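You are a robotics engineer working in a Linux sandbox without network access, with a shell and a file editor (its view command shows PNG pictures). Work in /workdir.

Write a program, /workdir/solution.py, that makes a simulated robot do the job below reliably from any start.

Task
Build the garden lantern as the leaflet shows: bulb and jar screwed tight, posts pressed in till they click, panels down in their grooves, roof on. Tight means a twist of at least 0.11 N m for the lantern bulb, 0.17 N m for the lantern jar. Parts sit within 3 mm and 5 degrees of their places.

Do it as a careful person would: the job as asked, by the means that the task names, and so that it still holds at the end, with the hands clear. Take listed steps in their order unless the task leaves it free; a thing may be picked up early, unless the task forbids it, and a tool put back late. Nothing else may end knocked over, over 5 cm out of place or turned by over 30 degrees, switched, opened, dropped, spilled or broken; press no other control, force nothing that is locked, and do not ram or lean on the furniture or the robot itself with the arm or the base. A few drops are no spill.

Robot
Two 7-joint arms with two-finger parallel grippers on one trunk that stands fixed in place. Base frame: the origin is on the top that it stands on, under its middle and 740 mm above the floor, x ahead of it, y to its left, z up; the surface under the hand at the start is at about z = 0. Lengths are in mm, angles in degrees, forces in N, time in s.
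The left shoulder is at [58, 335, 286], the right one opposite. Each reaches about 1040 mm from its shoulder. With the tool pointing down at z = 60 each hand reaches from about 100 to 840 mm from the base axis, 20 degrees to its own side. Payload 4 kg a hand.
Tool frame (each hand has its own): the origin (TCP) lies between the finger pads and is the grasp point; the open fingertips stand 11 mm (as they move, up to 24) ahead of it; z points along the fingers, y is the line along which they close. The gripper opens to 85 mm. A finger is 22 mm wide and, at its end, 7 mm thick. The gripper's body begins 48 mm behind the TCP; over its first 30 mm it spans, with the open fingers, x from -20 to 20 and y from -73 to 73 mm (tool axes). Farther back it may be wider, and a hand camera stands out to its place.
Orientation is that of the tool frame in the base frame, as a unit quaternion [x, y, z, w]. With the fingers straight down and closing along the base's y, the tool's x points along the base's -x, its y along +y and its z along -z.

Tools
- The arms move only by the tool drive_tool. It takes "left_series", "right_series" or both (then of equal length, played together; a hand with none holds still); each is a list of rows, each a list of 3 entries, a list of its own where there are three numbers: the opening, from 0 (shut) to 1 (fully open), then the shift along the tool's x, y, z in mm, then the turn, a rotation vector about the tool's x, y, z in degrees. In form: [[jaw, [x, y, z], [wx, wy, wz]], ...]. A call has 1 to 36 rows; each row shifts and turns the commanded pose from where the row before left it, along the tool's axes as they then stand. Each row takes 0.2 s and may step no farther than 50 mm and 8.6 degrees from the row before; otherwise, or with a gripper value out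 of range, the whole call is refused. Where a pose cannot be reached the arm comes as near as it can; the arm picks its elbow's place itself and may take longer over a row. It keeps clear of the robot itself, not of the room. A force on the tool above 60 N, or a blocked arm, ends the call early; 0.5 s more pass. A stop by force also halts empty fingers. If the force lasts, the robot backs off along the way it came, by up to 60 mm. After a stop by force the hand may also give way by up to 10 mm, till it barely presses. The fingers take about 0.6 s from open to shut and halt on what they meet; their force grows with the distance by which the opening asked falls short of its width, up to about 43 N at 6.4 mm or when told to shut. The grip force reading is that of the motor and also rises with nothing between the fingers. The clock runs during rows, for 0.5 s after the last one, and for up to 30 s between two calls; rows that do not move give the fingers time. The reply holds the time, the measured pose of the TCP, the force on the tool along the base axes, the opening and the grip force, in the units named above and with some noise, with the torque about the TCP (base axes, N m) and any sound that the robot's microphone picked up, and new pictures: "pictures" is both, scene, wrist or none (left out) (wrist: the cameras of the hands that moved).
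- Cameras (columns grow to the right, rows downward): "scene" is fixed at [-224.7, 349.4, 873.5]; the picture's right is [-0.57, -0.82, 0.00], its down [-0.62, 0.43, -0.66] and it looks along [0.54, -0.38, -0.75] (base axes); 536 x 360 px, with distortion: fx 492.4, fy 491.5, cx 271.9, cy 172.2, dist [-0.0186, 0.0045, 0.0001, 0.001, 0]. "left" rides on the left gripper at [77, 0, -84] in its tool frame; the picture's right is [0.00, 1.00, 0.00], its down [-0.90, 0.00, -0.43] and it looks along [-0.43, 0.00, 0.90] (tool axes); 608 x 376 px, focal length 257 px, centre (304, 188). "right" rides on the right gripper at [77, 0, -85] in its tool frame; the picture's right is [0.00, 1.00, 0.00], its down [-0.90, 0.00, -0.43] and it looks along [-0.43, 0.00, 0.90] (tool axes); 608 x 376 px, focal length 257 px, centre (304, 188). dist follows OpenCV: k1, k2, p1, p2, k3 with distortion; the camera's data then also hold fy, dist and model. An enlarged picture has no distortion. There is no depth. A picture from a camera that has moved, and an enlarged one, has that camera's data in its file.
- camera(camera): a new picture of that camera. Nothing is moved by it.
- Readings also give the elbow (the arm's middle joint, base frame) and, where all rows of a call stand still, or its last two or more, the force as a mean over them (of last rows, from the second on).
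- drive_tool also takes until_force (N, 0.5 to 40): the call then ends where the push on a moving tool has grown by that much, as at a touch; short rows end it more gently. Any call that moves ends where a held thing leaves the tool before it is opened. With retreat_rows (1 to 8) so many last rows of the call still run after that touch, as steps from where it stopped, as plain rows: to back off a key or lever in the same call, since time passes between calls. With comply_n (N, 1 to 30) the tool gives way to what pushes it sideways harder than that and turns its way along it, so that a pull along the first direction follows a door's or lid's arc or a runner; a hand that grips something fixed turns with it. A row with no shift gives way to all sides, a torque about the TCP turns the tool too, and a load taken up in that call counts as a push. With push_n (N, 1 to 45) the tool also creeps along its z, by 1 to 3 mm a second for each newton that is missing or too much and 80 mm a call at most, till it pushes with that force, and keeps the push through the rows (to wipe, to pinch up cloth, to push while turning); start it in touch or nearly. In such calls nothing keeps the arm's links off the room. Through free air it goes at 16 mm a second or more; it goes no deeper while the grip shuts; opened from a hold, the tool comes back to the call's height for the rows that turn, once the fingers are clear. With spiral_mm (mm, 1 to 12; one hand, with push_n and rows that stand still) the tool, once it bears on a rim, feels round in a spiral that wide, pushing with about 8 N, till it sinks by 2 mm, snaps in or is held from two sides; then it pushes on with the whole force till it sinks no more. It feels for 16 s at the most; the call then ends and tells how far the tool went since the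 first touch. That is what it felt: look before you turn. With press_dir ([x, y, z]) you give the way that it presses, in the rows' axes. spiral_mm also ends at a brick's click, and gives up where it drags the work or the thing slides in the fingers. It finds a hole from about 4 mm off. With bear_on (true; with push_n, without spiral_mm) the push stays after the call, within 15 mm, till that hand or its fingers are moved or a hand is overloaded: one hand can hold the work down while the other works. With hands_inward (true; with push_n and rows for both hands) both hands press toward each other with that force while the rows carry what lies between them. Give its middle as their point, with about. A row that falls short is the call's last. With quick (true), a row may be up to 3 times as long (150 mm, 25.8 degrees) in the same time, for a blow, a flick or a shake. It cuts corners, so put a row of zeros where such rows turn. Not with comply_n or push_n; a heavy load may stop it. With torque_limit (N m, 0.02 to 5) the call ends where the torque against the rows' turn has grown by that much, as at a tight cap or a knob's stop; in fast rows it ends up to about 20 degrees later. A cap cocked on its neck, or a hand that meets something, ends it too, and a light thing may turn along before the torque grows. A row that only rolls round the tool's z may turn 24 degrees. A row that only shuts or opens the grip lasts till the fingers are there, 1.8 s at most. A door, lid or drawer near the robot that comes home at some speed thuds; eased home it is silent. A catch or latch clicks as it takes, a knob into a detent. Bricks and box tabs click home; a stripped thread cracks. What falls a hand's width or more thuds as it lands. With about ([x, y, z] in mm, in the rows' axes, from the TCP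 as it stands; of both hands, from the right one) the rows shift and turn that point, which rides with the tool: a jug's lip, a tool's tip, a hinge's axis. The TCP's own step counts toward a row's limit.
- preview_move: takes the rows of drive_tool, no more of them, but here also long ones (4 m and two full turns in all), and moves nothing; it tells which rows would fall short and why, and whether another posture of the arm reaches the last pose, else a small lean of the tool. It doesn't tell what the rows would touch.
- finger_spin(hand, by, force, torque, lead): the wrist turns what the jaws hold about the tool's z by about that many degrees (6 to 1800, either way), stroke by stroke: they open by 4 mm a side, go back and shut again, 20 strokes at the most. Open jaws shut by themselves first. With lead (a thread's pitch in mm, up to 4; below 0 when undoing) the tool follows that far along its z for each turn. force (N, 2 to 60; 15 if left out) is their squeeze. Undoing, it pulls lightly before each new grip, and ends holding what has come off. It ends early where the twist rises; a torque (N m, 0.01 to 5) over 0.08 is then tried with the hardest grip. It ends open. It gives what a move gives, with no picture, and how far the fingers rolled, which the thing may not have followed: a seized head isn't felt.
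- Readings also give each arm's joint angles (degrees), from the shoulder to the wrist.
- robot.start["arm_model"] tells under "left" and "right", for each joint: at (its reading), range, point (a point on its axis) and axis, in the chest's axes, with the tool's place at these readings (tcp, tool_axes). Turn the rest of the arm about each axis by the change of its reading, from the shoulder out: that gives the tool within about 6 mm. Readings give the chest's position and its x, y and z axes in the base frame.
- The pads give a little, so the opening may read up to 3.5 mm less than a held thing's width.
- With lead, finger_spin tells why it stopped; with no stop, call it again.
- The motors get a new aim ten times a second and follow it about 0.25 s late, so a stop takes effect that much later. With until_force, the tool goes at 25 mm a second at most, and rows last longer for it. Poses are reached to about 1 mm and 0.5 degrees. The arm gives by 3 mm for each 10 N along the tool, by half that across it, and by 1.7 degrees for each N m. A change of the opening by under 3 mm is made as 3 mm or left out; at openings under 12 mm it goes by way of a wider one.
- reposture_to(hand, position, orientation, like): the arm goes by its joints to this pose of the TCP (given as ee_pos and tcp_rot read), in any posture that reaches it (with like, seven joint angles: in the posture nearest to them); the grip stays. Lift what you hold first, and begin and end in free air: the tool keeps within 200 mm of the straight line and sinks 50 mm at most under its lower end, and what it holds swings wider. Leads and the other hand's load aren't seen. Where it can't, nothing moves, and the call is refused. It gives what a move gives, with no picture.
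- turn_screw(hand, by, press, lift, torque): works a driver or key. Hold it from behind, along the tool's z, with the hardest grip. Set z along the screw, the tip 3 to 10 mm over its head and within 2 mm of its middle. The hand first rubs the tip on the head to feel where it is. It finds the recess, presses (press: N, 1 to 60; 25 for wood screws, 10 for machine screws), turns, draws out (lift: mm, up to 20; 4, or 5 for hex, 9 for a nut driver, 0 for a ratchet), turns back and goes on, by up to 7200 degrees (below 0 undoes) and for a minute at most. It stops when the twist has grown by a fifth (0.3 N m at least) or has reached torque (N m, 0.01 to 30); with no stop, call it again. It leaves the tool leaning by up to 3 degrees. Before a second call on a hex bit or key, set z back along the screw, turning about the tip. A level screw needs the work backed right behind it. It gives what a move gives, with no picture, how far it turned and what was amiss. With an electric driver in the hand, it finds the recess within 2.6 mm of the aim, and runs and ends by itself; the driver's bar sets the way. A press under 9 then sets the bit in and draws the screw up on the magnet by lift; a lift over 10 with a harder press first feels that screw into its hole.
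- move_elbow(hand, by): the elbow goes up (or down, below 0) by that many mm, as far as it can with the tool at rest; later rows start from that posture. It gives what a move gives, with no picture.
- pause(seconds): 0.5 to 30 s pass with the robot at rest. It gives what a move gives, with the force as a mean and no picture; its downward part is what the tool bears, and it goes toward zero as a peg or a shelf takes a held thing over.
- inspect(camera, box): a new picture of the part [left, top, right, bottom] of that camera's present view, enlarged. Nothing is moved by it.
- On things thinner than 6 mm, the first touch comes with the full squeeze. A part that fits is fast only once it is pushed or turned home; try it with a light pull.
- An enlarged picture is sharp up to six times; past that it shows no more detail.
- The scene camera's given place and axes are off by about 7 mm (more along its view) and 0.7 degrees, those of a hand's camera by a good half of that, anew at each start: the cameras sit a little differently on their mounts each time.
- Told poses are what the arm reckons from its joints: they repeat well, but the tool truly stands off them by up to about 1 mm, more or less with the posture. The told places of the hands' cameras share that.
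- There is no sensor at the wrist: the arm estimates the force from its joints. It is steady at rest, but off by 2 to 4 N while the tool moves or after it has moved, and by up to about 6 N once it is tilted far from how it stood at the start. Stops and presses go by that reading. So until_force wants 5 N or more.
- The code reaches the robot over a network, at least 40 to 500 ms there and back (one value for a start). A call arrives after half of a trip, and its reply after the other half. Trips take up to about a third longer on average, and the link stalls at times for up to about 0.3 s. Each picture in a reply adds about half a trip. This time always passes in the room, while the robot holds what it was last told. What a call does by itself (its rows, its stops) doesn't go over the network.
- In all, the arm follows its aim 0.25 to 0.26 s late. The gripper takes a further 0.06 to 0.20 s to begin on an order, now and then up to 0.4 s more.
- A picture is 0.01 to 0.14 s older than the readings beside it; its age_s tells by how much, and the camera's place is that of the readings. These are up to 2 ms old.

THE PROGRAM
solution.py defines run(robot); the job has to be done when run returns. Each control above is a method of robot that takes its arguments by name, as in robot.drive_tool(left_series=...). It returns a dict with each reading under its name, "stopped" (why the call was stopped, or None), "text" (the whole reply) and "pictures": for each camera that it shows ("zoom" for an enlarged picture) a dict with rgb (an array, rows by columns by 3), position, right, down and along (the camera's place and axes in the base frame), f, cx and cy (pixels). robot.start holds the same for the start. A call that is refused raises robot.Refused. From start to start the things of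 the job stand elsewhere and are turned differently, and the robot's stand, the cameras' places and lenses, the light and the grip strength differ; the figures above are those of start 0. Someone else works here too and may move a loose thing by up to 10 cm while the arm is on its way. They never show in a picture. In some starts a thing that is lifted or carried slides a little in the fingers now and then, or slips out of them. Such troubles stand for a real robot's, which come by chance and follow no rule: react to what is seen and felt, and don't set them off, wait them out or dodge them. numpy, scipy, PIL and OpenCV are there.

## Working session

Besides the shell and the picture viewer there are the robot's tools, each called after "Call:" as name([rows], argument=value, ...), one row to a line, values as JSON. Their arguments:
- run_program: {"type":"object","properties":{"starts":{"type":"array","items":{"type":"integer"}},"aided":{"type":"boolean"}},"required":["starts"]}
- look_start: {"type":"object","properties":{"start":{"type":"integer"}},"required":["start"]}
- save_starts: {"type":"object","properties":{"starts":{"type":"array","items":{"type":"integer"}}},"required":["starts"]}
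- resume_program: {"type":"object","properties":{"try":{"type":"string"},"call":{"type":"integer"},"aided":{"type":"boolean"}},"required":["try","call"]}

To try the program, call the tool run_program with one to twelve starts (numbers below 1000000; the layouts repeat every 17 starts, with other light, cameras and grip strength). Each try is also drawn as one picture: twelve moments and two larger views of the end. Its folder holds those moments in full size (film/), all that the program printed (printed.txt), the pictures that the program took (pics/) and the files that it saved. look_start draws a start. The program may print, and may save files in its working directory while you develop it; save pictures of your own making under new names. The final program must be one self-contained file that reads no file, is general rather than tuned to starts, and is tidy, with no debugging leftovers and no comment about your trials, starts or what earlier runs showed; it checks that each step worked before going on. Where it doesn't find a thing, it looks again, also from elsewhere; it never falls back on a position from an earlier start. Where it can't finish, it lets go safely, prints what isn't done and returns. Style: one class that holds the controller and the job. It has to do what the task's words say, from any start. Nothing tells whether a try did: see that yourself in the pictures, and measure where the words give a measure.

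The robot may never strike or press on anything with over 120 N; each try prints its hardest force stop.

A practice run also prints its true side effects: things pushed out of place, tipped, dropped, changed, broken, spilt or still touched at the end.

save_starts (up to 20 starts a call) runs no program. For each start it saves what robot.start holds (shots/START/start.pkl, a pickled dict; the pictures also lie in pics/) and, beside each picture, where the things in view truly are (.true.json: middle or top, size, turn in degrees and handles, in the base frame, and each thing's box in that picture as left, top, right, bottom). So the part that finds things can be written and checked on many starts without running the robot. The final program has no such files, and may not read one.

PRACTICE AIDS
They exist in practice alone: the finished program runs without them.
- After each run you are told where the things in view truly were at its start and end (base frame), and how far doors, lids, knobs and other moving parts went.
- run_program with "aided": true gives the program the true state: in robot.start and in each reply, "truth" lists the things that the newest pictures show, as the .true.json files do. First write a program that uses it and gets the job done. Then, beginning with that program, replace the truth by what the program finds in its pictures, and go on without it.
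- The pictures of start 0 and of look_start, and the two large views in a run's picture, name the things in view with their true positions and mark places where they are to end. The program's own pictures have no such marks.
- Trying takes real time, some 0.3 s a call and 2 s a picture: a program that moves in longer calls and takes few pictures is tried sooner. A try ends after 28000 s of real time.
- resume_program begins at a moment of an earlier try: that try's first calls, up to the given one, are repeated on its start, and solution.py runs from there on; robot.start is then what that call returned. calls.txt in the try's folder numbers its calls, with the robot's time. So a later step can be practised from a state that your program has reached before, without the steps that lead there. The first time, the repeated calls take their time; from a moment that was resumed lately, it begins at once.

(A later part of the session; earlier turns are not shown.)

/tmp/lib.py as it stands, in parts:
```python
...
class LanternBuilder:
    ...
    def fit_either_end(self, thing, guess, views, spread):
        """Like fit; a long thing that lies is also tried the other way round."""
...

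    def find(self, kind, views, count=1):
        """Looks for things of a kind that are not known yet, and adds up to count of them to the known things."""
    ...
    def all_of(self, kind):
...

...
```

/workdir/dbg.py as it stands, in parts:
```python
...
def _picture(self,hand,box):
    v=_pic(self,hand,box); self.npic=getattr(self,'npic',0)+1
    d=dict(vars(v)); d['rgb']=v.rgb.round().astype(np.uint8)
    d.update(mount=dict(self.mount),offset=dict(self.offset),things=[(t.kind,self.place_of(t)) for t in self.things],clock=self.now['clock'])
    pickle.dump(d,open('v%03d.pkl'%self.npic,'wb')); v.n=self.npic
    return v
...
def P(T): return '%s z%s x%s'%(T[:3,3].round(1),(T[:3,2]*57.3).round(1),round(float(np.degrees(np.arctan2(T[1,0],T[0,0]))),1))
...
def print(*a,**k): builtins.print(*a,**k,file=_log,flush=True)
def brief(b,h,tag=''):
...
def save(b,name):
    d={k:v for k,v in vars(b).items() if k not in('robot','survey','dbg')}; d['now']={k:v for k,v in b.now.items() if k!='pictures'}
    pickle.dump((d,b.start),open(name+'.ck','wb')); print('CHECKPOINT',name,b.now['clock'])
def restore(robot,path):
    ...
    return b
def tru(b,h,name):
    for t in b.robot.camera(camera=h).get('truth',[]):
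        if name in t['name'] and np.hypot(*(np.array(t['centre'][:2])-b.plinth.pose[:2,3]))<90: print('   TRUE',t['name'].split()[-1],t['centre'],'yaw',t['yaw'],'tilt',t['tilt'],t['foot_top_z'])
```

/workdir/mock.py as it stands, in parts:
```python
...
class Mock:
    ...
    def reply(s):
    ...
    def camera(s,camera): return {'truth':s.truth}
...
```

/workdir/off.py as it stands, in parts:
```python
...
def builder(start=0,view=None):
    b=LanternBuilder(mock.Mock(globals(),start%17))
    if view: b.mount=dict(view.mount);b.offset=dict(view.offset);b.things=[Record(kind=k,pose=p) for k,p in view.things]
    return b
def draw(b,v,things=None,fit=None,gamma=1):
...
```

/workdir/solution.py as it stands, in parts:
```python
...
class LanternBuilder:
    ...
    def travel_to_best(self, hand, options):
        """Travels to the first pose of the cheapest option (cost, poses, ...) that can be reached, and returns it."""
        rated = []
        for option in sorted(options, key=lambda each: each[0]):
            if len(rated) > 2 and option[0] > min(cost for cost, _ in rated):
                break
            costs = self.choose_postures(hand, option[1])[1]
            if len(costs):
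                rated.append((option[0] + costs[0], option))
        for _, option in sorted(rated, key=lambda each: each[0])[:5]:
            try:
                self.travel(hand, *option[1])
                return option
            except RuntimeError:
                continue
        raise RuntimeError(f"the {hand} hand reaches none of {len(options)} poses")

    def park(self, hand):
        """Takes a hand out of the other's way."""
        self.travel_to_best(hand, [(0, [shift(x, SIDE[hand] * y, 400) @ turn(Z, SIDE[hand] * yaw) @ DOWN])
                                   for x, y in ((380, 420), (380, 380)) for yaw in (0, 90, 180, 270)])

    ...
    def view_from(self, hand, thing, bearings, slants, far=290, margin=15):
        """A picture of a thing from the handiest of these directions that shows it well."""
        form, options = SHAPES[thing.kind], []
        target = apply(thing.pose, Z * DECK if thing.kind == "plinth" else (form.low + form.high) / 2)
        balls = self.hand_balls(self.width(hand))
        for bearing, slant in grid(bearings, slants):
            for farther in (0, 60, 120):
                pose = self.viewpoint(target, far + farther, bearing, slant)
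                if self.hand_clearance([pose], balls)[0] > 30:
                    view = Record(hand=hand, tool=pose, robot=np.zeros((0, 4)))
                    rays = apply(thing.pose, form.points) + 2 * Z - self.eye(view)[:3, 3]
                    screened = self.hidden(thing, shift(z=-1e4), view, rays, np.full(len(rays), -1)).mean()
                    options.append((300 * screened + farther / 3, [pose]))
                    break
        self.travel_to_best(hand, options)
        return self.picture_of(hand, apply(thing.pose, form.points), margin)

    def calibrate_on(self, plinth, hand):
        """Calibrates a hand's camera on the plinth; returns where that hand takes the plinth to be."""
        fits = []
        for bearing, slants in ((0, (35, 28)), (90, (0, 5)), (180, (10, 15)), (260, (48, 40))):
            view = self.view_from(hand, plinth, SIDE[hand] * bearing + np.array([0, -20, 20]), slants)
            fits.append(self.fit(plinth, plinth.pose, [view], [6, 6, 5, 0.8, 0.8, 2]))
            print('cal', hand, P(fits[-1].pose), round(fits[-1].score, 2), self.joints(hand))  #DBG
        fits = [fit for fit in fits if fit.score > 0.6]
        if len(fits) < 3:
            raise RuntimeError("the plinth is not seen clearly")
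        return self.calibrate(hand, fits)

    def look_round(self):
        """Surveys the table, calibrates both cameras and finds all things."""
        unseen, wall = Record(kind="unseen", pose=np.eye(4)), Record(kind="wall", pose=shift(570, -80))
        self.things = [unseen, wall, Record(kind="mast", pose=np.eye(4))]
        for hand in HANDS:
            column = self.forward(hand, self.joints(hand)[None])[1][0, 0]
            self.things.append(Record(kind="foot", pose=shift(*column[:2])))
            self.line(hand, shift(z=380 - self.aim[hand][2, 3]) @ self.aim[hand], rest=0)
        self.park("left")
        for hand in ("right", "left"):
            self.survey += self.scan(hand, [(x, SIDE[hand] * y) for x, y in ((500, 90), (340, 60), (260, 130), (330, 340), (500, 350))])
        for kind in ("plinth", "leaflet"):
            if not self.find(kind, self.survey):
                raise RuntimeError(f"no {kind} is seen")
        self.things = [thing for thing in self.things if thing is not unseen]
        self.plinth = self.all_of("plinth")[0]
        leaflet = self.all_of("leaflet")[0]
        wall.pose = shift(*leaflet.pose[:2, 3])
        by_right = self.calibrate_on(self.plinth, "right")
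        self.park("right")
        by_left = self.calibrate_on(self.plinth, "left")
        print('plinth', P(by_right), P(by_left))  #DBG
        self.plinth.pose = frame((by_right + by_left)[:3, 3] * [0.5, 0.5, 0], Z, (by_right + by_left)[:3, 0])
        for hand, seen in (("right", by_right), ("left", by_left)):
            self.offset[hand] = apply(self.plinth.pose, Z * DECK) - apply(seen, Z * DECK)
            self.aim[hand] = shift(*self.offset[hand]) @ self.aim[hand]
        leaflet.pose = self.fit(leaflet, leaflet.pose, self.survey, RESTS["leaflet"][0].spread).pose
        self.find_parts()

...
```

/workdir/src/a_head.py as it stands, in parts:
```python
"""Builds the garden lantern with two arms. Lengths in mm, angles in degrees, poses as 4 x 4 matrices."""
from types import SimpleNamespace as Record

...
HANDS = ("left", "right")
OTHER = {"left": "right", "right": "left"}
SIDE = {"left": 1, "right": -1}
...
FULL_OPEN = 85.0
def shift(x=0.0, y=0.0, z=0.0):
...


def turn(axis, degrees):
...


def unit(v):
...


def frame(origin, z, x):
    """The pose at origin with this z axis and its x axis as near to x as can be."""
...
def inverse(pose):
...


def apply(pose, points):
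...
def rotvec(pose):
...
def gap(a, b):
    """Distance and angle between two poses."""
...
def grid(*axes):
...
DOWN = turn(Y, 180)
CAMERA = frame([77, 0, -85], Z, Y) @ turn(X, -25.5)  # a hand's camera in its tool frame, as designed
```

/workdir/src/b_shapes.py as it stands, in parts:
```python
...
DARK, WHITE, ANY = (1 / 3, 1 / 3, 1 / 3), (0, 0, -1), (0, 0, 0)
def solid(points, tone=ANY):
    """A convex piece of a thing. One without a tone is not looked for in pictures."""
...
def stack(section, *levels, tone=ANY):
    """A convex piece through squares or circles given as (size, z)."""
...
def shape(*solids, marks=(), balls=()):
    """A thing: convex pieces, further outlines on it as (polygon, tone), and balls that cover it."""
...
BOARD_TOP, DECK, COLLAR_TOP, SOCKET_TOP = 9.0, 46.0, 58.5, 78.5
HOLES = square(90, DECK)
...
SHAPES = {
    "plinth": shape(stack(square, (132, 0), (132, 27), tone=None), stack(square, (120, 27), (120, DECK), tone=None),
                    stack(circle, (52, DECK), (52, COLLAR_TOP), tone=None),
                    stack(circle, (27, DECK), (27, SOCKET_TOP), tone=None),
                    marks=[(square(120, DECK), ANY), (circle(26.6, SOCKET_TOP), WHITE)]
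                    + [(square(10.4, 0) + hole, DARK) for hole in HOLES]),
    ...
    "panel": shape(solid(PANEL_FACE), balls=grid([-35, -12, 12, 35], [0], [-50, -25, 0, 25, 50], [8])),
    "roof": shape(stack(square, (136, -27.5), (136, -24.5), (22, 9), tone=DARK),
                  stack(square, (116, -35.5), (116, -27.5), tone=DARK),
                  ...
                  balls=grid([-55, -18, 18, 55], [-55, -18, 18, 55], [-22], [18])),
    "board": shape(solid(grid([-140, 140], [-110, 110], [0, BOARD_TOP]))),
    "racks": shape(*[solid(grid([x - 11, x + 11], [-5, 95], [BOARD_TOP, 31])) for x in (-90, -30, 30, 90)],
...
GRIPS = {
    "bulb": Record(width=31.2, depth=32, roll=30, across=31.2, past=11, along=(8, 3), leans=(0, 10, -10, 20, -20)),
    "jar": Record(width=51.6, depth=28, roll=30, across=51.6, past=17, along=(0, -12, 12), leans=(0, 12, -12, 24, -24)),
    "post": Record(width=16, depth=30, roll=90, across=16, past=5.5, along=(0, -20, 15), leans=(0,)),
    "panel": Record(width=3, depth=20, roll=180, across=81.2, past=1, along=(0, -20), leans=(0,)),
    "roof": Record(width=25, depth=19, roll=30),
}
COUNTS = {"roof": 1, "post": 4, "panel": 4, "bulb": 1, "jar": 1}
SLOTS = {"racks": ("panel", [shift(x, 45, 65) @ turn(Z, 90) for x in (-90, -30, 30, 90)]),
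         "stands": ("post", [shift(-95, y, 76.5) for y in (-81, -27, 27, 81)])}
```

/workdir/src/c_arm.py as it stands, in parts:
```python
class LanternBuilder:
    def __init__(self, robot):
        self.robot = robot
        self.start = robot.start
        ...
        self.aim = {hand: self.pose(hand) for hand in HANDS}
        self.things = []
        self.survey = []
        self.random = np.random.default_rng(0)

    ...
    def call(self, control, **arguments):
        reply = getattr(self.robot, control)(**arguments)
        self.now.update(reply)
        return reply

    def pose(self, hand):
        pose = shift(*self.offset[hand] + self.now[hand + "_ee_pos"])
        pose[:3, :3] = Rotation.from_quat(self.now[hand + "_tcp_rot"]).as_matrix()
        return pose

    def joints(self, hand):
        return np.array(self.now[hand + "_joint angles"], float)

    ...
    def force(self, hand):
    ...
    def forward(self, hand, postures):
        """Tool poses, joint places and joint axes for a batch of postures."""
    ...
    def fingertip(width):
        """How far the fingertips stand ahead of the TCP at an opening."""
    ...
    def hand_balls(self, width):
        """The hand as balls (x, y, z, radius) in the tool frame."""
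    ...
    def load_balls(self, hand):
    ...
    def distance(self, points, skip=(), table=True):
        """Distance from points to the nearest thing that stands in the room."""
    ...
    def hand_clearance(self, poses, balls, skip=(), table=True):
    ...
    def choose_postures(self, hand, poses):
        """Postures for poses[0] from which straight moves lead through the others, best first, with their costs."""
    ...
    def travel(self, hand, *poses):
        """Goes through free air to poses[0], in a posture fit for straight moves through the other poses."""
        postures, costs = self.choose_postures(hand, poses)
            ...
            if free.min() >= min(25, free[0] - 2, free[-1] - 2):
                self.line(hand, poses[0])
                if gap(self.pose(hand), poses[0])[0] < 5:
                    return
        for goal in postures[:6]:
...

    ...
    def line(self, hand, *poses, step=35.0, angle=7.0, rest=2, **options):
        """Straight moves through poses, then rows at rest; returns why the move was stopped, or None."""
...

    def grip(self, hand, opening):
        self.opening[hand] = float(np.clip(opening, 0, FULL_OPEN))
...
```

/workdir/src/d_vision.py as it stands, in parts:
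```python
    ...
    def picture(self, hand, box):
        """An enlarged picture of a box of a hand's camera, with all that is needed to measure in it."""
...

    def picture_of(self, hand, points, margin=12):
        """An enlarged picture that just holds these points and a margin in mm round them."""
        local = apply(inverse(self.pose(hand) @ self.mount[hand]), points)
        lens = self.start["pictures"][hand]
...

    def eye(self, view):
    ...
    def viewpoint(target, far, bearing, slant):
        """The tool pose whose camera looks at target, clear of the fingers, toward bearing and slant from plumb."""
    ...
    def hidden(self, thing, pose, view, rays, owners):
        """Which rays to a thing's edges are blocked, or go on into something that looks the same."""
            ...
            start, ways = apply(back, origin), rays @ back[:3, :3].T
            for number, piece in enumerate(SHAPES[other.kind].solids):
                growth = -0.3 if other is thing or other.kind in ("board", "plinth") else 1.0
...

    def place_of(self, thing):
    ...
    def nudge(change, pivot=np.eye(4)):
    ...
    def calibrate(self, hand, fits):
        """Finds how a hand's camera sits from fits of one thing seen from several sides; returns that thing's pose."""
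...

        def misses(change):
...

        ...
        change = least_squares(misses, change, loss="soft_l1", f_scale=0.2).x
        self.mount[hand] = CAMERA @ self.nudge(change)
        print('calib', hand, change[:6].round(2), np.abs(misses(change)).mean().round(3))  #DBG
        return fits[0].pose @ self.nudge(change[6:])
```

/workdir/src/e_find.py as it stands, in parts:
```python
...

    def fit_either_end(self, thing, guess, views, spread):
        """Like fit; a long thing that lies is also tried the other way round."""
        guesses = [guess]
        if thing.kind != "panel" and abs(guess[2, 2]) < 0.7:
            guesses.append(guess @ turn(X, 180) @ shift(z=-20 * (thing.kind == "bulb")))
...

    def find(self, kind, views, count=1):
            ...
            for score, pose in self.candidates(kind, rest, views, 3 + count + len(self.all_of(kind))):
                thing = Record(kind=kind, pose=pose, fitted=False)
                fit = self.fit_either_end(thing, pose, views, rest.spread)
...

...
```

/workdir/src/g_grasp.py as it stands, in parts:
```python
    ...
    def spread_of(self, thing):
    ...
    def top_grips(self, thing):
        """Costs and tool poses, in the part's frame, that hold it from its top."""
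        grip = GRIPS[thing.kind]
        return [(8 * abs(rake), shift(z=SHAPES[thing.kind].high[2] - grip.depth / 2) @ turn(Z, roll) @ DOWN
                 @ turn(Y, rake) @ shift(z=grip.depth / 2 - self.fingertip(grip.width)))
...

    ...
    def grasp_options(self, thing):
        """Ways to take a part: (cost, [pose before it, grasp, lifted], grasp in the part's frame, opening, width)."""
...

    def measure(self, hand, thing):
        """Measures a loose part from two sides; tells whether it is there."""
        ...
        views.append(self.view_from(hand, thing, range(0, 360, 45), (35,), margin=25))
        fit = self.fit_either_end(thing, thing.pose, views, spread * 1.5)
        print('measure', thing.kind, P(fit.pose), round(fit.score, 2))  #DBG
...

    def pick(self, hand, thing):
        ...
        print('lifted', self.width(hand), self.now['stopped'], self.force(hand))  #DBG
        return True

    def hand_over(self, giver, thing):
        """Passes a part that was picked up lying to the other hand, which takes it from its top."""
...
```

View /workdir/v/a.png

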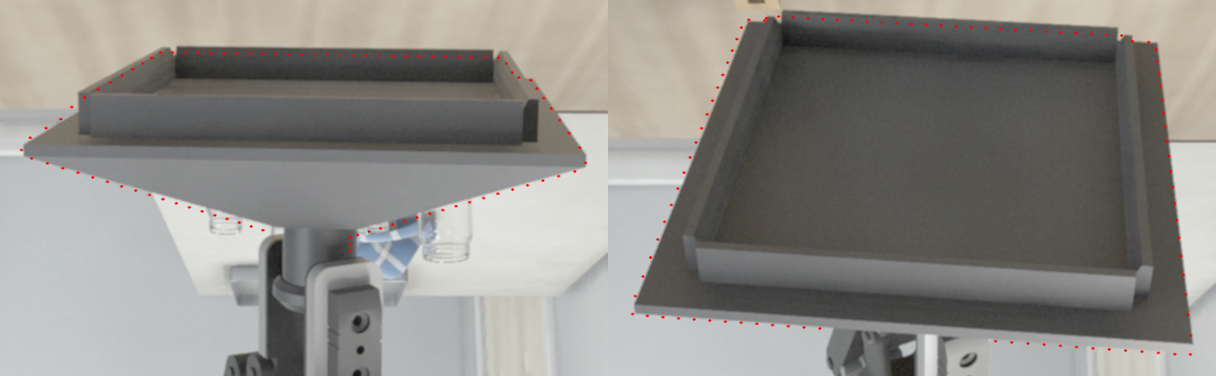

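```bash
cd /workdir && python - <<'E'
import re
s=open('src/b_shapes.py').read()
a=s.index('    "roof": shape(');b=s.index('    "board": shape(')
s=s[:a]+'''    "roof": shape(stack(square, (136, -24.7), (136, -21.7), (20, 9), tone=DARK),
                  stack(square, (112.5, -35.7), (112.5, -24.7), tone=DARK),
                  stack(circle, (20, 9), (20, 31.7), tone=DARK), stack(circle, (27.5, 31.7), (27.5, 35.7), tone=DARK),
                  balls=grid([-55, -18, 18, 55], [-55, -18, 18, 55], [-22], [18])),
'''+s[b:]
s=s.replace('"roof": Record(width=25, depth=19, roll=30)','"roof": Record(width=27.5, depth=19, roll=30)')
s+='''

# How a part goes in. Heights above its seat: where it is measured, where it meets the lantern, where it comes to rest.
# Then the step between turns that look alike, the twist that tightens it (N m) and the push on its top (N).
FITTINGS = {
    "bulb": Record(hover=35, entry=19, rest=6, step=45, twist=0.25, push=6),
    "jar": Record(hover=90, entry=11, rest=5, step=45, twist=0.35, push=6),
    "post": Record(hover=55, entry=18, rest=1.5, step=90, twist=None, push=45),
    "panel": Record(hover=135, entry=115, rest=0, step=180, twist=None, push=10),
    "roof": Record(hover=35, entry=11, rest=0, step=90, twist=None, push=12),
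}

# The leaflet's order, with each part's seat on the plinth.
STEPS = ([("bulb", shift(z=91)), ("jar", shift(z=96.5))] + [("post", shift(*hole + 48.5 * Z)) for hole in HOLES]
         + [("panel", turn(Z, yaw) @ shift(0, 45, 102)) for yaw in range(0, 360, 90)] + [("roof", shift(z=185.7))])
'''
open('src/b_shapes.py','w').write(s)
for f in ('c_arm','d_vision','e_find'):
    s=open(f'src/{f}.py').read()
    s=s.replace('SHAPES[thing.kind]','self.shapes[thing.kind]').replace('SHAPES[other.kind]','self.shapes[other.kind]').replace(', fitted=False','')
    if f=='c_arm':
        s=s.replace('''        self.things = []
''','''        self.shapes = dict(SHAPES)  # the plinth's shape grows by each part that is built in
        self.things = []
        self.plinth = None
''').replace('''        self.random = np''','''        self.clicks = 0
        self.random = np''')
        s=s.replace('''        self.now.update(reply)
        return reply
''','''        self.now.update(reply)
        self.clicks += any(sound in reply["text"].partition("heard:")[2] for sound in ("snap", "click"))
        if 'heard' in reply['text'] or reply['stopped'] and 'as was asked' not in reply['stopped']: brief(self, arguments.get('hand', 'left' if 'left_series' in arguments else 'right'), '  !' + control)  #DBG
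        for hand, thing in self.held.items():
            if thing and self.width(hand) < thing.width / 2:
                self.held[hand] = None
                self.forget(thing)
                raise RuntimeError(f"the {thing.kind} has left the {hand} hand")
        return reply
''')
        s=s.replace('''    def grip(self, hand, opening):''','''    def settle(self, hand, pose):
        """Moves gently to a pose near by and makes up for what the arm falls short."""
        for _ in range(2):
            self.line(hand, pose, step=8, angle=3)
            self.aim[hand] = self.pose(hand)

    def rise(self, hand, height, **options):
        return self.line(hand, shift(z=height) @ self.aim[hand], **options)

    def push_down(self, hand, force, **options):
        self.line(hand, self.aim[hand], rest=12, push_n=force, press_dir=(-self.aim[hand][2, :3]).tolist(), **options)

    def grip(self, hand, opening):''')
    if f=='e_find':
        s=s.replace('''    def fit_either_end(self, thing, guess, views, spread):
        """Like fit; a long thing that lies is also tried the other way round."""
        guesses = [guess]
        if thing''','''    def fit_any_way(self, thing, guess, views, spread):
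        """Like fit; a thing that looks much the same when it is turned round is tried that way too."""
        guesses = [guess]
        if thing.kind == "plinth" and self.shapes["plinth"] is not SHAPES["plinth"]:
            guesses += [guess @ turn(Z, yaw) for yaw in (90, 180, 270)]
        if thing''').replace('fit_either_end','fit_any_way')
        s+='''
    def forget(self, *things):
        self.things = [each for each in self.things if not any(each is thing for thing in things)]
'''
    open(f'src/{f}.py','w').write(s)
E
cat > src/f_look.py <<'E'

    # ---------------------------------------------------------------- looking round

    def travel_to_best(self, hand, options, make_room=True):
        """Travels to the first pose of the cheapest option (cost, poses, ...) that can be reached, and returns it."""
        rated = []
        for option in sorted(options, key=lambda each: each[0])[:40]:
            if len(rated) > 2 and option[0] > min(cost for cost, _ in rated):
                break
            costs = self.choose_postures(hand, option[1])[1]
            if len(costs):
                rated.append((option[0] + costs[0], option))
        for _, option in sorted(rated, key=lambda each: each[0])[:5]:
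            if self.travel(hand, *option[1]):
                return option
        if options and make_room:
            self.park(OTHER[hand])
            return self.travel_to_best(hand, options, make_room=False)
        raise RuntimeError(f"the {hand} hand finds no way to where it should go")

    def park(self, hand):
        """Takes a hand out of the other's way."""
        poses = [shift(380, SIDE[hand] * y, 400) @ turn(Z, yaw) @ DOWN for y, yaw in grid((420, 380), range(0, 360, 90))]
        self.travel_to_best(hand, [(0, [pose]) for pose in poses], make_room=False)

    def watch(self, hand):
        """Sets an empty hand where its camera has the lantern in view from the side."""
        target, balls = apply(self.plinth.pose, Z * 120), self.hand_balls(FULL_OPEN)
        options = [(abs(turned) + abs(slant - 55) + (far - 400) / 2,
                    [self.viewpoint(target, far, SIDE[hand] * -90 + turned, slant)])
                   for far, turned, slant in grid((400, 440), (0, -20, 20, -35, 35), (55, 45))]
        if not any(max(gap(self.pose(hand), poses[0])) < 10 for _, poses in options):
            self.travel_to_best(hand, [each for each in options if self.hand_clearance(each[1], balls)[0] > 30])
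            self.grip(hand, FULL_OPEN)

    def view_from(self, hand, thing, bearings, slants, margin=15):
        """A picture of a thing from the handiest of these directions that shows it well."""
        form, options = self.shapes[thing.kind], []
        target = apply(thing.pose, (form.low + form.high) / 2)
        balls = self.hand_balls(self.width(hand))
        for bearing, slant in grid(bearings, slants):
            for farther in (0, 60, 120):
                pose = self.viewpoint(target, 290 + farther, bearing, slant)
                if self.hand_clearance([pose], balls)[0] > 30:
                    view = Record(hand=hand, tool=pose, robot=np.zeros((0, 4)))
                    rays = apply(thing.pose, form.points) + 2 * Z - self.eye(view)[:3, 3]
                    screened = self.hidden(thing, shift(z=-1e4), view, rays, np.full(len(rays), -1)).mean()
                    options.append((300 * screened + farther / 3, [pose]))
                    break
        self.travel_to_best(hand, options)
        return self.picture_of(hand, thing, margin)

    def scan(self, places=((500, 90), (340, 60), (260, 130), (330, 340), (500, 350))):
        """Takes wide pictures of the whole table from above."""
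        self.survey = []
        for side in HANDS:
            hand = OTHER[side] if self.held[side] else side
            self.park(OTHER[hand])
            for x, y in places:
                if self.travel(hand, shift(x, SIDE[side] * y, 380) @ turn(Y, 8 + 10 * (x < 270)) @ DOWN):
                    self.survey.append(self.picture(hand, [110, 0, 498, 240]))

    def find_plinth(self):
        self.forget(*self.all_of("plinth"))
        found = self.find("plinth", self.survey)
        if not found:
            self.things += [self.plinth] if self.plinth else []
            raise RuntimeError("the plinth is not seen")
        self.plinth = found[0]

    def calibrate_on_plinth(self, hand):
        """Calibrates a hand's camera; returns where that hand takes the plinth to be."""
        self.park(OTHER[hand])
        fits = []
        for bearing, slants in ((0, (35, 28)), (90, (0, 5)), (180, (10, 15)), (260, (48, 40))):
            view = self.view_from(hand, self.plinth, SIDE[hand] * bearing + np.array([0, -20, 20]), slants)
            fits.append(self.fit(self.plinth, self.plinth.pose, [view], [6, 6, 5, 0.8, 0.8, 2]))
        print('cal scores', hand, [round(fit.score, 2) for fit in fits])  #DBG
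        fits = [fit for fit in fits if fit.score > 0.65]
        if len(fits) < 3:
            raise RuntimeError("the plinth is not seen clearly")
        return self.calibrate(hand, fits)

    def look_round(self):
        """Surveys the table, calibrates both cameras and finds all things."""
        unseen, wall = Record(kind="unseen", pose=np.eye(4)), Record(kind="wall", pose=shift(570, -80))
        self.things = [unseen, wall, Record(kind="mast", pose=np.eye(4))]
        for hand in HANDS:
            column = self.forward(hand, self.joints(hand)[None])[1][0, 0]
            self.things.append(Record(kind="foot", pose=shift(*column[:2])))
            self.rise(hand, 380 - self.aim[hand][2, 3])
        self.scan()
        self.find_plinth()
        for leaflet in self.find("leaflet", self.survey):
            wall.pose = shift(*leaflet.pose[:2, 3])
        self.forget(unseen)
        seen = {hand: self.calibrate_on_plinth(hand) for hand in HANDS[::-1]}
        print('plinth', P(seen['right']), P(seen['left']))  #DBG
        if max(gap(*seen.values())) > 4:
            raise RuntimeError("the hands see the plinth in different places")
        middle = sum(seen.values()) / 2
        self.plinth.pose = frame(middle[:3, 3] * [1, 1, 0], Z, middle[:3, 0])
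        for hand in HANDS:
            change = apply(self.plinth.pose, Z * DECK) - apply(seen[hand], Z * DECK)
            self.offset[hand], self.aim[hand] = self.offset[hand] + change, shift(*change) @ self.aim[hand]
        self.find_parts()

    def find_parts(self, counts=COUNTS):
        """Finds the leaflet, the boards and so many loose parts of each kind in the survey."""
        self.forget(*[thing for thing in self.things if thing.kind in ("leaflet", "board", *SLOTS, *COUNTS)])
        self.find("leaflet", self.survey)
        self.find("roof", self.survey, counts["roof"])
        for board in self.find("board", self.survey, 2):
            options = [Record(kind=kind, pose=board.pose @ turn(Z, yaw)) for kind in SLOTS for yaw in (0, 180)]
            holder = max(options, key=lambda each: self.fit(each, each.pose, self.survey, [1, 1, 1, 0.1, 0.1, 0.3]).score)
            kind, slots = SLOTS[holder.kind]
            parts = [Record(kind=kind, pose=holder.pose @ slot) for slot in slots]
            self.things += [holder] + parts
            for part in parts:
                fit = self.fit(part, part.pose, self.survey, [2, 2, 0.5, 0.5, 0.5, 1])
                part.pose, part.belief = fit.pose, fit.score
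                part.dbg = (1, round(fit.score, 2))  #DBG
            parts.sort(key=lambda part: -part.belief)
            self.forget(*parts[counts[kind]:], *[part for part in parts if part.belief < 0.5])
        for kind, count in counts.items():
            if len(self.all_of(kind)) < count:
                self.find(kind, self.survey, count - len(self.all_of(kind)))
        for thing in self.things[4:]: print('  ', thing.kind, P(thing.pose), getattr(thing, 'dbg', ''))  #DBG

    def locate_plinth(self, *hands):
        """Measures the plinth anew with these hands' cameras."""
        views = [self.picture_of(hand, self.plinth) for hand in hands]
        fit = self.fit(self.plinth, self.plinth.pose, views, [3, 3, 0.3, 0.1, 0.1, 3])
        print('locate plinth', P(fit.pose), round(fit.score, 2), 'v', views[0].n)  #DBG
        if fit.score < 0.55:
            raise RuntimeError("the plinth is not where it was")
        self.plinth.pose = frame(fit.pose[:3, 3] * [1, 1, 0], Z, fit.pose[:3, 0])
E
python - <<'E'
s=open('/workdir/src/g_grasp.py').read()
s=s[:s.index('    def measure(self, hand, thing):')]+'''    def measure(self, thing, views, spread):
        """Measures a loose part where it was last seen."""
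        fit = self.fit_any_way(thing, thing.pose, views, spread)
        print('measure', thing.kind, P(fit.pose), round(fit.score, 2), 'moved', np.round(gap(fit.pose, thing.pose), 1), 'v', views[0].n)  #DBG
        if fit.score < 0.5:
            raise RuntimeError(f"the {thing.kind} is not where it was")
        return fit.pose

    def pick(self, hand, thing):
        """Takes a loose part and lifts it."""
        self.watch(OTHER[hand])
        self.locate_plinth(OTHER[hand])
        spread = self.spread_of(thing)
        views = [self.view_from(hand, thing, range(0, 360, 45), [slant], margin=25) for slant in (40, 5)]
        thing.pose = self.measure(thing, views, spread * 1.5)
        cost, poses, _, opening, width = self.travel_to_best(hand, self.grasp_options(thing))
        if gap(thing.pose, self.measure(thing, [self.picture_of(hand, thing)], spread / 2))[0] > 5:
            raise RuntimeError(f"the {thing.kind} has moved")
        self.grip(hand, opening)
        self.settle(hand, poses[0] @ shift(z=10))
        self.line(hand, poses[1], step=4, until_force=10)
        short = gap(self.pose(hand), poses[1])[0]
        thing.width = 0 if short > 6 else self.grip(hand, 0)
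        print('pick', hand, 'cost', int(cost), 'short', short.round(1), 'width', thing.width, self.joints(hand), self.now['clock'])  #DBG
        if abs(thing.width - width) > min(3, width / 2):
            self.grip(hand, opening)
            self.line(hand, poses[0], step=10)
            raise RuntimeError(f"the {thing.kind} was not gripped")
        thing.in_hand = inverse(self.pose(hand)) @ thing.pose
        self.held[hand] = thing
        self.line(hand, poses[2], step=8)

    def measure_held(self, hand):
        """Measures with both cameras how a part sits in a hand; the pads leave it free only in their plane."""
        thing = self.held[hand]
        thing.in_hand = frame(thing.in_hand[:3, 3] * [1, 0, 1], thing.in_hand[:3, 2] * [1, 0, 1], thing.in_hand[:3, 0])
        pads = inverse(thing.in_hand) @ frame(Z * 10, thing.in_hand[:3, 2], np.cross(Y, thing.in_hand[:3, 2]))
        views = [self.picture_of(each, thing, margin=18) for each in HANDS]
        fits = [self.fit(thing, self.place_of(thing), views, [play, 0.2, play, 0.15, play, 2], pads) for play in (2, 6)]
        fit = fits[fits[1].score > fits[0].score + 0.03]
        change = inverse(self.place_of(thing) @ pads) @ fit.pose @ pads  #DBG
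        print('held', thing.kind, 'change', change[:3, 3].round(1), rotvec(change).round(1), [round(f.score, 2) for f in fits], 'v', views[0].n)  #DBG
        if fit.score < 0.45:
            raise RuntimeError(f"the {thing.kind} is not seen clearly in the {hand} hand")
        thing.in_hand = inverse(self.pose(hand)) @ fit.pose

    def hand_over(self, giver):
        """Passes a part that was picked up lying to the other hand, which takes it from its top."""
        thing, taker = self.held[giver], OTHER[giver]
        grip, away = GRIPS[thing.kind], thing.in_hand[2, :3] * [1, 1, 0]
        balls, options = np.vstack([self.hand_balls(self.width(giver)), self.load_balls(giver)]), []
        for z, slope, swing in grid((230, 280, 330), (25, 35), (20, 30)):
            top = (turn(Z, SIDE[giver] * swing) @ turn(X, SIDE[giver] * (90 - slope)))[:3, 2]
            pose = frame([330, SIDE[giver] * 60, z], top, -Z) @ inverse(thing.in_hand @ frame(0 * Z, Z, away))
            if self.hand_clearance([pose], balls)[0] > 50:
                options.append((z / 3, [pose]))
        self.travel_to_best(giver, options)
        self.grip(taker, FULL_OPEN)
        grasps = [frame(self.top_grips(thing)[0][1][:3, 3], -Z, np.cross(away, Z * way)) for way in (1, -1)]
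        options = [(0, [self.place_of(thing) @ grasp @ shift(z=z) for z in (-grip.depth - 45, 0)], grasp) for grasp in grasps]
        grasp = self.travel_to_best(taker, options, make_room=False)[2]
        self.measure_held(giver)
        goal = self.place_of(thing) @ grasp
        self.grip(taker, grip.width + 16)
        self.settle(taker, goal @ shift(z=-grip.depth - 10))
        self.line(taker, goal, step=4, until_force=10)
        if gap(self.pose(taker), goal)[0] > 6 or abs(self.grip(taker, 0) - grip.width) > min(3, grip.width / 2):
            self.grip(taker, grip.width + 16)
            self.line(taker, goal @ shift(z=-grip.depth - 45), step=15)
            raise RuntimeError(f"the {taker} hand did not get the {thing.kind}")
        print('taken', self.width(taker), self.force(taker), self.force(giver), self.now['clock'])  #DBG
        thing.in_hand, thing.width = inverse(self.pose(taker)) @ self.place_of(thing), self.width(taker)
        self.held[giver], self.held[taker] = None, thing
        self.grip(giver, grip.across + 20)
        self.line(giver, self.aim[giver] @ shift(z=-70), step=15)
'''
open('/workdir/src/g_grasp.py','w').write(s)
s=open('/workdir/src/d_vision.py').read()
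s=s.replace('''    def picture_of(self, hand, points, margin=12):
        """An enlarged picture that just holds these points and a margin in mm round them."""
        local = apply(inverse(self.pose(hand) @ self.mount[hand]), points)''','''    def picture_of(self, hand, thing, margin=12):
        """An enlarged picture that just holds a thing and a margin in mm round it."""
        local = apply(inverse(self.pose(hand) @ self.mount[hand]) @ self.place_of(thing), self.shapes[thing.kind].points)''')
s=s.replace('''        self.mount[hand] = CAMERA @ self.nudge(change)
        print('calib', hand, change[:6].round(2), np.abs(misses(change)).mean().round(3))  #DBG
''','''        print('calib', hand, change[:6].round(2), np.abs(misses(change)).mean().round(3))  #DBG
        if np.abs(misses(change)).mean() > 0.4:
            self.mount[hand] = CAMERA
            raise RuntimeError("the views of the plinth disagree")
''')
open('/workdir/src/d_vision.py','w').write(s)
s=open('/workdir/src/c_arm.py').read()
s=s.replace('''in a posture fit for straight moves through the other poses."""''','''in a posture fit for straight moves through the rest, if it can."""''')
s=s.replace('''< 5:
                    return
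''','''< 5:
                    return True
''').replace('''                self.line(hand, poses[0])
                return
        raise RuntimeError(f"the {hand} hand finds no way to {poses[0][:3, 3].round()}")''','''                return not self.line(hand, poses[0])
        return False''')
open('/workdir/src/c_arm.py','w').write(s)
E
cat > src/h_job.py <<'E'

    # ---------------------------------------------------------------- building a part in

    def hover(self, hand, seat):
        """Brings a held part over its seat and measures both; returns the tool pose that puts it there."""
        thing, options = self.held[hand], []
        fitting = FITTINGS[thing.kind]

        def tool_at(yaw, height=0.0):
            return shift(z=height) @ self.plinth.pose @ seat @ turn(Z, yaw) @ inverse(thing.in_hand)

        self.watch(OTHER[hand])
        self.locate_plinth(OTHER[hand])
        for yaw, swivel in grid(range(0, 360, fitting.step), (0, 45, -45)):
            shown = tool_at(yaw + swivel, fitting.hover)
            edge_on = (unit(self.pose(OTHER[hand])[:2, 2]) @ unit(shown[:2, 0])) ** 2
            if edge_on < 0.6:
                poses = [shift(z=25) @ shown, shown, tool_at(yaw, fitting.hover), tool_at(yaw), tool_at(yaw, 60)]
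                options.append((100 * edge_on + 2 * abs(swivel), poses, yaw))
        _, poses, yaw = self.travel_to_best(hand, options, make_room=False)
        self.line(hand, poses[1], step=5, until_force=10)
        self.measure_held(hand)
        self.locate_plinth(*HANDS)
        self.line(hand, tool_at(yaw, fitting.hover), step=8, angle=5)
        return tool_at(yaw)

    def insert(self, hand, seat):
        """Lowers a held part into its seat till it comes to rest, and lets go of it."""
        thing = self.held[hand]
        fitting, tool = FITTINGS[thing.kind], self.hover(hand, seat)

        def lower():
            self.line(hand, shift(z=fitting.rest - 6 + tool[2, 3] - self.aim[hand][2, 3]) @ self.aim[hand],
                      step=2, until_force=7)
            print('lowered', (self.pose(hand)[:3, 3] - tool[:3, 3]).round(1), self.now['clock'])  #DBG
            return self.pose(hand)[2, 3] - tool[2, 3] < fitting.rest + 3

        if not self.line(hand, shift(z=fitting.entry + 6) @ tool, step=5, until_force=8):
            self.settle(hand, shift(z=fitting.entry + 4) @ tool)
            tru(self, OTHER[hand], thing.kind, self.plinth.pose @ seat)  #DBG
            is_down = lower()
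            if not is_down:
                self.push_down(hand, 10, spiral_mm=4)
                is_down = lower()
            if is_down:
                if fitting.twist:
                    axis = shift(*self.place_of(thing)[:3, 3])
                    arc = [axis @ turn(Z, -angle) @ inverse(axis) @ self.aim[hand] for angle in range(5, 91, 5)]
                    self.line(hand, *arc, push_n=5, torque_limit=fitting.twist)
                    print('engaged', (self.pose(hand)[:3, 3] - tool[:3, 3]).round(1), self.force(hand))  #DBG
                self.let_go(hand)
                return
        self.line(hand, shift(z=fitting.hover) @ tool, step=8)
        raise RuntimeError(f"the {thing.kind} does not go in")

    def let_go(self, hand):
        thing, self.held[hand] = self.held[hand], None
        self.forget(thing)
        self.grip(hand, thing.width + 10)
        self.rise(hand, GRIPS[thing.kind].depth + 30, step=10)

    def reach_down(self, hand, point, height):
        """Brings an upright hand to a height over a point; returns its pose at that point."""
        poses = [frame(point, -Z, self.aim[hand][:3, 0]) @ turn(Z, roll) for roll in range(0, 360, 90)]
        return self.travel_to_best(hand, [(0, [shift(z=height) @ pose, pose]) for pose in poses])[1][1]

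    def screw(self, hand, kind, seat):
        """Runs a part down its thread, then tightens it under a push that keeps the plinth from turning along."""
        grip, fitting = GRIPS[kind], FITTINGS[kind]
        height = SHAPES[kind].high[2] - grip.depth + self.fingertip(grip.width) + fitting.rest
        pose = self.reach_down(hand, apply(self.plinth.pose @ seat, Z * height), grip.depth + 20)
        self.grip(hand, grip.width + 14)
        self.line(hand, pose, step=4, until_force=10)
        for _ in range(4):
            self.call("finger_spin", hand=hand, by=900, force=20, torque=0.1, lead=3)
            self.aim[hand], self.opening[hand] = self.pose(hand), self.width(hand)
            for _ in range(4):
                if abs(self.grip(hand, 0) - grip.width) > 3:
                    self.grip(hand, grip.width + 14)
                    raise RuntimeError(f"the {kind} is not felt in its place")
                before = self.pose(hand)
                stop = self.line(hand, *[self.aim[hand]] * 5, self.aim[hand] @ turn(Z, 15), angle=0.5, rest=0,
                                 push_n=20, torque_limit=fitting.twist)
                turned = gap(before, self.pose(hand))[1]
                print('tighten', kind, round(turned, 1), self.now[hand + '_torque'], bool(stop))  #DBG
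                self.grip(hand, grip.width + 14)
                if stop and "torque" in stop and turned < 4:
                    self.rise(hand, grip.depth + 30, step=10)
                    return
        raise RuntimeError(f"the {kind} does not get tight")

    def press(self, hand, kind, seat):
        """Presses on a part's top with shut fingers; returns how far it then stands above its seat."""
        top = apply(self.plinth.pose @ seat, Z * (SHAPES[kind].high[2] + self.fingertip(0)))
        pose = self.reach_down(hand, top, 30)
        self.grip(hand, 0)
        if self.line(hand, shift(z=-5) @ pose, step=2, until_force=6):
            self.push_down(hand, FITTINGS[kind].push)
        height = self.pose(hand)[2, 3] - top[2]
        print('pressed', kind, height.round(1), self.force(hand), 'clicks', self.clicks, self.now['clock'])  #DBG
        self.rise(hand, 60, step=15)
        return height

    def is_seated(self, kind, seat):
        """Whether the survey shows a part in or just over its seat."""
        thing = Record(kind=kind, pose=shift(z=FITTINGS[kind].rest / 2) @ self.plinth.pose @ seat)
        score = self.fit(thing, thing.pose, self.survey, [1, 1, 2, 1, 1, 1]).score
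        print('is_seated', kind, round(score, 2))  #DBG
        return score > 0.6

    # ---------------------------------------------------------------- the job

    def holder(self):
        return next((hand for hand in HANDS if self.held[hand]), None)

    def add_part(self, steps, attempt):
        """Builds in the part of the first of these steps, from whatever state an earlier attempt has left."""
        kind, seat = steps[0]
        hand, is_seated = self.holder(), False
        if attempt and not (hand and attempt % 2):
            self.scan()
            self.find_plinth()
            is_seated = not hand and self.is_seated(kind, seat)
            loose = [each for each, _ in steps[bool(hand or is_seated):]]
            self.find_parts({each: loose.count(each) for each in COUNTS})
        if is_seated:
            hand = HANDS[attempt % 2]
            self.watch(OTHER[hand])
        else:
            if not hand:
                if not self.all_of(kind):
                    raise RuntimeError(f"no {kind} is seen")
                thing = self.all_of(kind)[attempt % len(self.all_of(kind))]
                hand = HANDS[(thing.pose[1, 3] < 0) != (attempt % 3 == 2)]
                self.clicks = 0
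                self.pick(hand, thing)
            if self.held[hand].in_hand[2, 2] > -0.7:
                self.hand_over(hand)
                hand = OTHER[hand]
            self.insert(hand, seat)
        self.locate_plinth(OTHER[hand])
        if FITTINGS[kind].twist:
            self.screw(hand, kind, seat)
        if abs(self.press(hand, kind, seat)) > 2.5:
            raise RuntimeError(f"the {kind} is not felt at its height")
        if kind == "post" and not self.clicks:
            raise RuntimeError("the post has not clicked")
        pieces = [solid(apply(seat, piece.points), DARK if piece.tone == DARK else None) for piece in SHAPES[kind].solids]
        self.shapes["plinth"] = shape(*self.shapes["plinth"].solids, *pieces, marks=SHAPES["plinth"].marks)
        print('DONE', kind, self.now['clock']); checkpoint(self, steps)  #DBG

    def persist(self, action, attempts):
        """Tries an action till it works; after each failure the hands go up clear of things."""
        for attempt in range(attempts):
            try:
                action(attempt)
                return True
            except (RuntimeError, self.robot.Refused) as trouble:
                print(f"At {self.now['clock']:.0f} s: {trouble}.")
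                self.back_off()
        return False

    def back_off(self):
        for hand in HANDS:
            self.aim[hand] = self.pose(hand)
            with suppress(RuntimeError):
                self.rise(hand, max(0, 230 - self.aim[hand][2, 3]), step=5, until_force=25)

    def put_down(self, hand):
        """Sets a held part on a free spot of the table."""
        spots = grid(np.arange(250, 520, 30), SIDE[hand] * np.arange(-100, 500, 30), [10])
        spot = spots[self.distance(spots, table=False).argmax()]
        self.line(hand, self.reach_down(hand, spot, 280), step=4, until_force=7)
        self.let_go(hand)

    def build(self, steps=STEPS):
        if self.plinth or self.persist(lambda attempt: self.look_round(), 4):
            checkpoint(self, [0] + steps)  #DBG
            while steps and self.persist(lambda attempt: self.add_part(steps, attempt), 7):
                steps = steps[1:]
        if self.holder():
            self.persist(lambda attempt: self.put_down(self.holder()), 1)
        for hand in HANDS:
            self.persist(lambda attempt: self.park(hand), 2)
        print("Not done: " + ", ".join(kind for kind, _ in steps) if steps else "The lantern is built.")
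E
cat > src/z_run.py <<'E'


def run(robot):
    LanternBuilder(robot).build()
E
sed -i 's/^from types import/from contextlib import suppress\nfrom types import/' src/a_head.py
python - <<'E'
s=open('/workdir/dbg.py').read()
s=s[:s.index('def tru(b,h')]+'''def tru(b,h,name,goal):
    if 'truth' not in b.start: return
    ts=b.robot.camera(camera=h).get('truth',[]); pl=[t for t in ts if 'plinth' in t['name']]
    ts=[t for t in ts if t['name'].endswith(name)]
    if ts:
        t=max(ts,key=lambda t:t['centre'][2]); print('   TRUE off',(t['centre']-goal[:3,3]).round(1),'tilt',t['tilt'],'plinth off',[(p['centre']-b.plinth.pose[:3,3])[:2].round(1) for p in pl])
def checkpoint(b,steps):
    b.call('pause',seconds=.5); save(b,'step%d'%(12-len(steps)))
'''
s=s.replace("; print('CHECKPOINT',name,b.now['clock'])","").replace("things=[(t.kind","shapes=dict(plinth=self.shapes['plinth']),things=[(t.kind")
open('/workdir/dbg.py','w').write(s)
s=open('/workdir/off.py').read()
s=s.replace("for k,p in view.things]\n","for k,p in view.things];b.shapes.update(getattr(view,'shapes',{}))\n")
open('/workdir/off.py','w').write(s)
E
sed -i 's/hand = HANDS\[(thing.pose\[1, 3\] < 0) != (attempt % 3 == 2)\]/hand = HANDS[int((thing.pose[1, 3] < 0) != (attempt % 3 == 2))]/' src/h_job.py
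./build.sh dbg.py src/z_run.py; df -h /workdir | tail -1; du -sh runs
```

```text
/dev/vda        252G  1.9G   80G   3% /
489M	runs
```

Call:
run_program(starts=[3,5], aided=true)

```text
start 3: the program ran to its end; ended at 1342 s after 729 calls; force stops 0; side effects: none; picture: runs/017_start3/film.png
truly, at the start (base frame, mm): lantern plinth middle [307.0, -39.0, 40.0], turned -93.0 degrees; pierced panel middle [258.0, 318.0, 65.0], turned -106.0 degrees; pierced panel middle [315.0, 301.0, 65.0], turned -106.0 degrees; pierced panel middle [373.0, 285.0, 65.0], turned -106.0 degrees; pierced panel middle [431.0, 269.0, 65.0], turned -106.0 degrees; lantern roof middle [352.0, -352.0, 45.0], turned -15.0 degrees; lantern bulb middle [301.0, 159.0, 25.0], turned -14.0 degrees; lantern jar middle [411.0, 139.0, 35.0], turned 43.0 degrees; grooved post middle [203.0, -214.0, 77.0], turned -84.0 degrees; grooved post middle [209.0, -267.0, 77.0], turned -84.0 degrees; grooved post middle [215.0, -321.0, 77.0], turned -84.0 degrees; grooved post middle [220.0, -375.0, 77.0], turned -84.0 degrees; lantern leaflet middle [606.0, -58.0, 133.0], turned -91.0 degrees; panel board middle [332.0, 250.0, 16.0], turned -106.0 degrees; post board middle [306.0, -284.0, 14.0], turned -84.0 degrees
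truly, at the end (base frame, mm): lantern plinth middle [307.0, -39.0, 40.0], turned -93.0 degrees; pierced panel middle [262.0, -37.0, 102.0], turned -93.0 degrees; pierced panel middle [305.0, -84.0, 102.0], turned 177.0 degrees; pierced panel middle [310.0, 7.0, 102.0], turned 177.0 degrees; lantern roof middle [307.0, -39.0, 186.0], turned -3.0 degrees; lantern jar middle [307.0, -39.0, 97.0], turned 9.0 degrees; grooved post middle [355.0, 4.0, 95.0], turned -92.0 degrees; grooved post middle [350.0, -86.0, 95.0], turned -93.0 degrees; grooved post middle [260.0, -81.0, 95.0], turned -93.0 degrees; grooved post middle [265.0, 9.0, 95.0], turned 88.0 degrees; post board middle [306.0, -284.0, 14.0], turned -84.0 degrees; panel board middle [332.0, 250.0, 16.0], turned -106.0 degrees

start 5: the program ran to its end; ended at 1208 s after 537 calls; force stops 0; side effects: none; picture: runs/017_start5/film.png
truly, at the start (base frame, mm): lantern plinth middle [370.0, -70.0, 40.0], turned -74.0 degrees; pierced panel middle [252.0, 301.0, 65.0], turned -96.0 degrees; pierced panel middle [311.0, 295.0, 65.0], turned -96.0 degrees; pierced panel middle [371.0, 289.0, 65.0], turned -96.0 degrees; pierced panel middle [431.0, 283.0, 65.0], turned -96.0 degrees; lantern roof middle [380.0, -373.0, 45.0], turned 173.0 degrees; lantern bulb middle [444.0, 155.0, 25.0], turned 143.0 degrees; lantern jar middle [305.0, 160.0, 35.0], turned 106.0 degrees; grooved post middle [224.0, -242.0, 77.0], turned -95.0 degrees; grooved post middle [219.0, -296.0, 77.0], turned -95.0 degrees; grooved post middle [214.0, -350.0, 77.0], turned -95.0 degrees; grooved post middle [209.0, -404.0, 77.0], turned -95.0 degrees; panel board middle [337.0, 247.0, 16.0], turned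 -96.0 degrees; lantern leaflet middle [616.0, -36.0, 133.0], turned -91.0 degrees; post board middle [311.0, -332.0, 14.0], turned -95.0 degrees
truly, at the end (base frame, mm): lantern plinth middle [370.0, -70.0, 40.0], turned -73.0 degrees; pierced panel middle [357.0, -27.0, 102.0], turned -164.0 degrees; pierced panel middle [327.0, -83.0, 102.0], turned 107.0 degrees; pierced panel middle [383.0, -113.0, 102.0], turned -164.0 degrees; pierced panel middle [413.0, -57.0, 102.0], turned -74.0 degrees; lantern roof middle [370.0, -70.0, 186.0], turned -163.0 degrees; lantern jar middle [370.0, -70.0, 97.0], turned -150.0 degrees; grooved post middle [426.0, -100.0, 95.0], turned -73.0 degrees; grooved post middle [339.0, -126.0, 95.0], turned -73.0 degrees; grooved post middle [314.0, -40.0, 95.0], turned 107.0 degrees; grooved post middle [400.0, -14.0, 95.0], turned 107.0 degrees; post board middle [311.0, -332.0, 14.0], turned -95.0 degrees; panel board middle [337.0, 247.0, 16.0], turned -96.0 degrees
```

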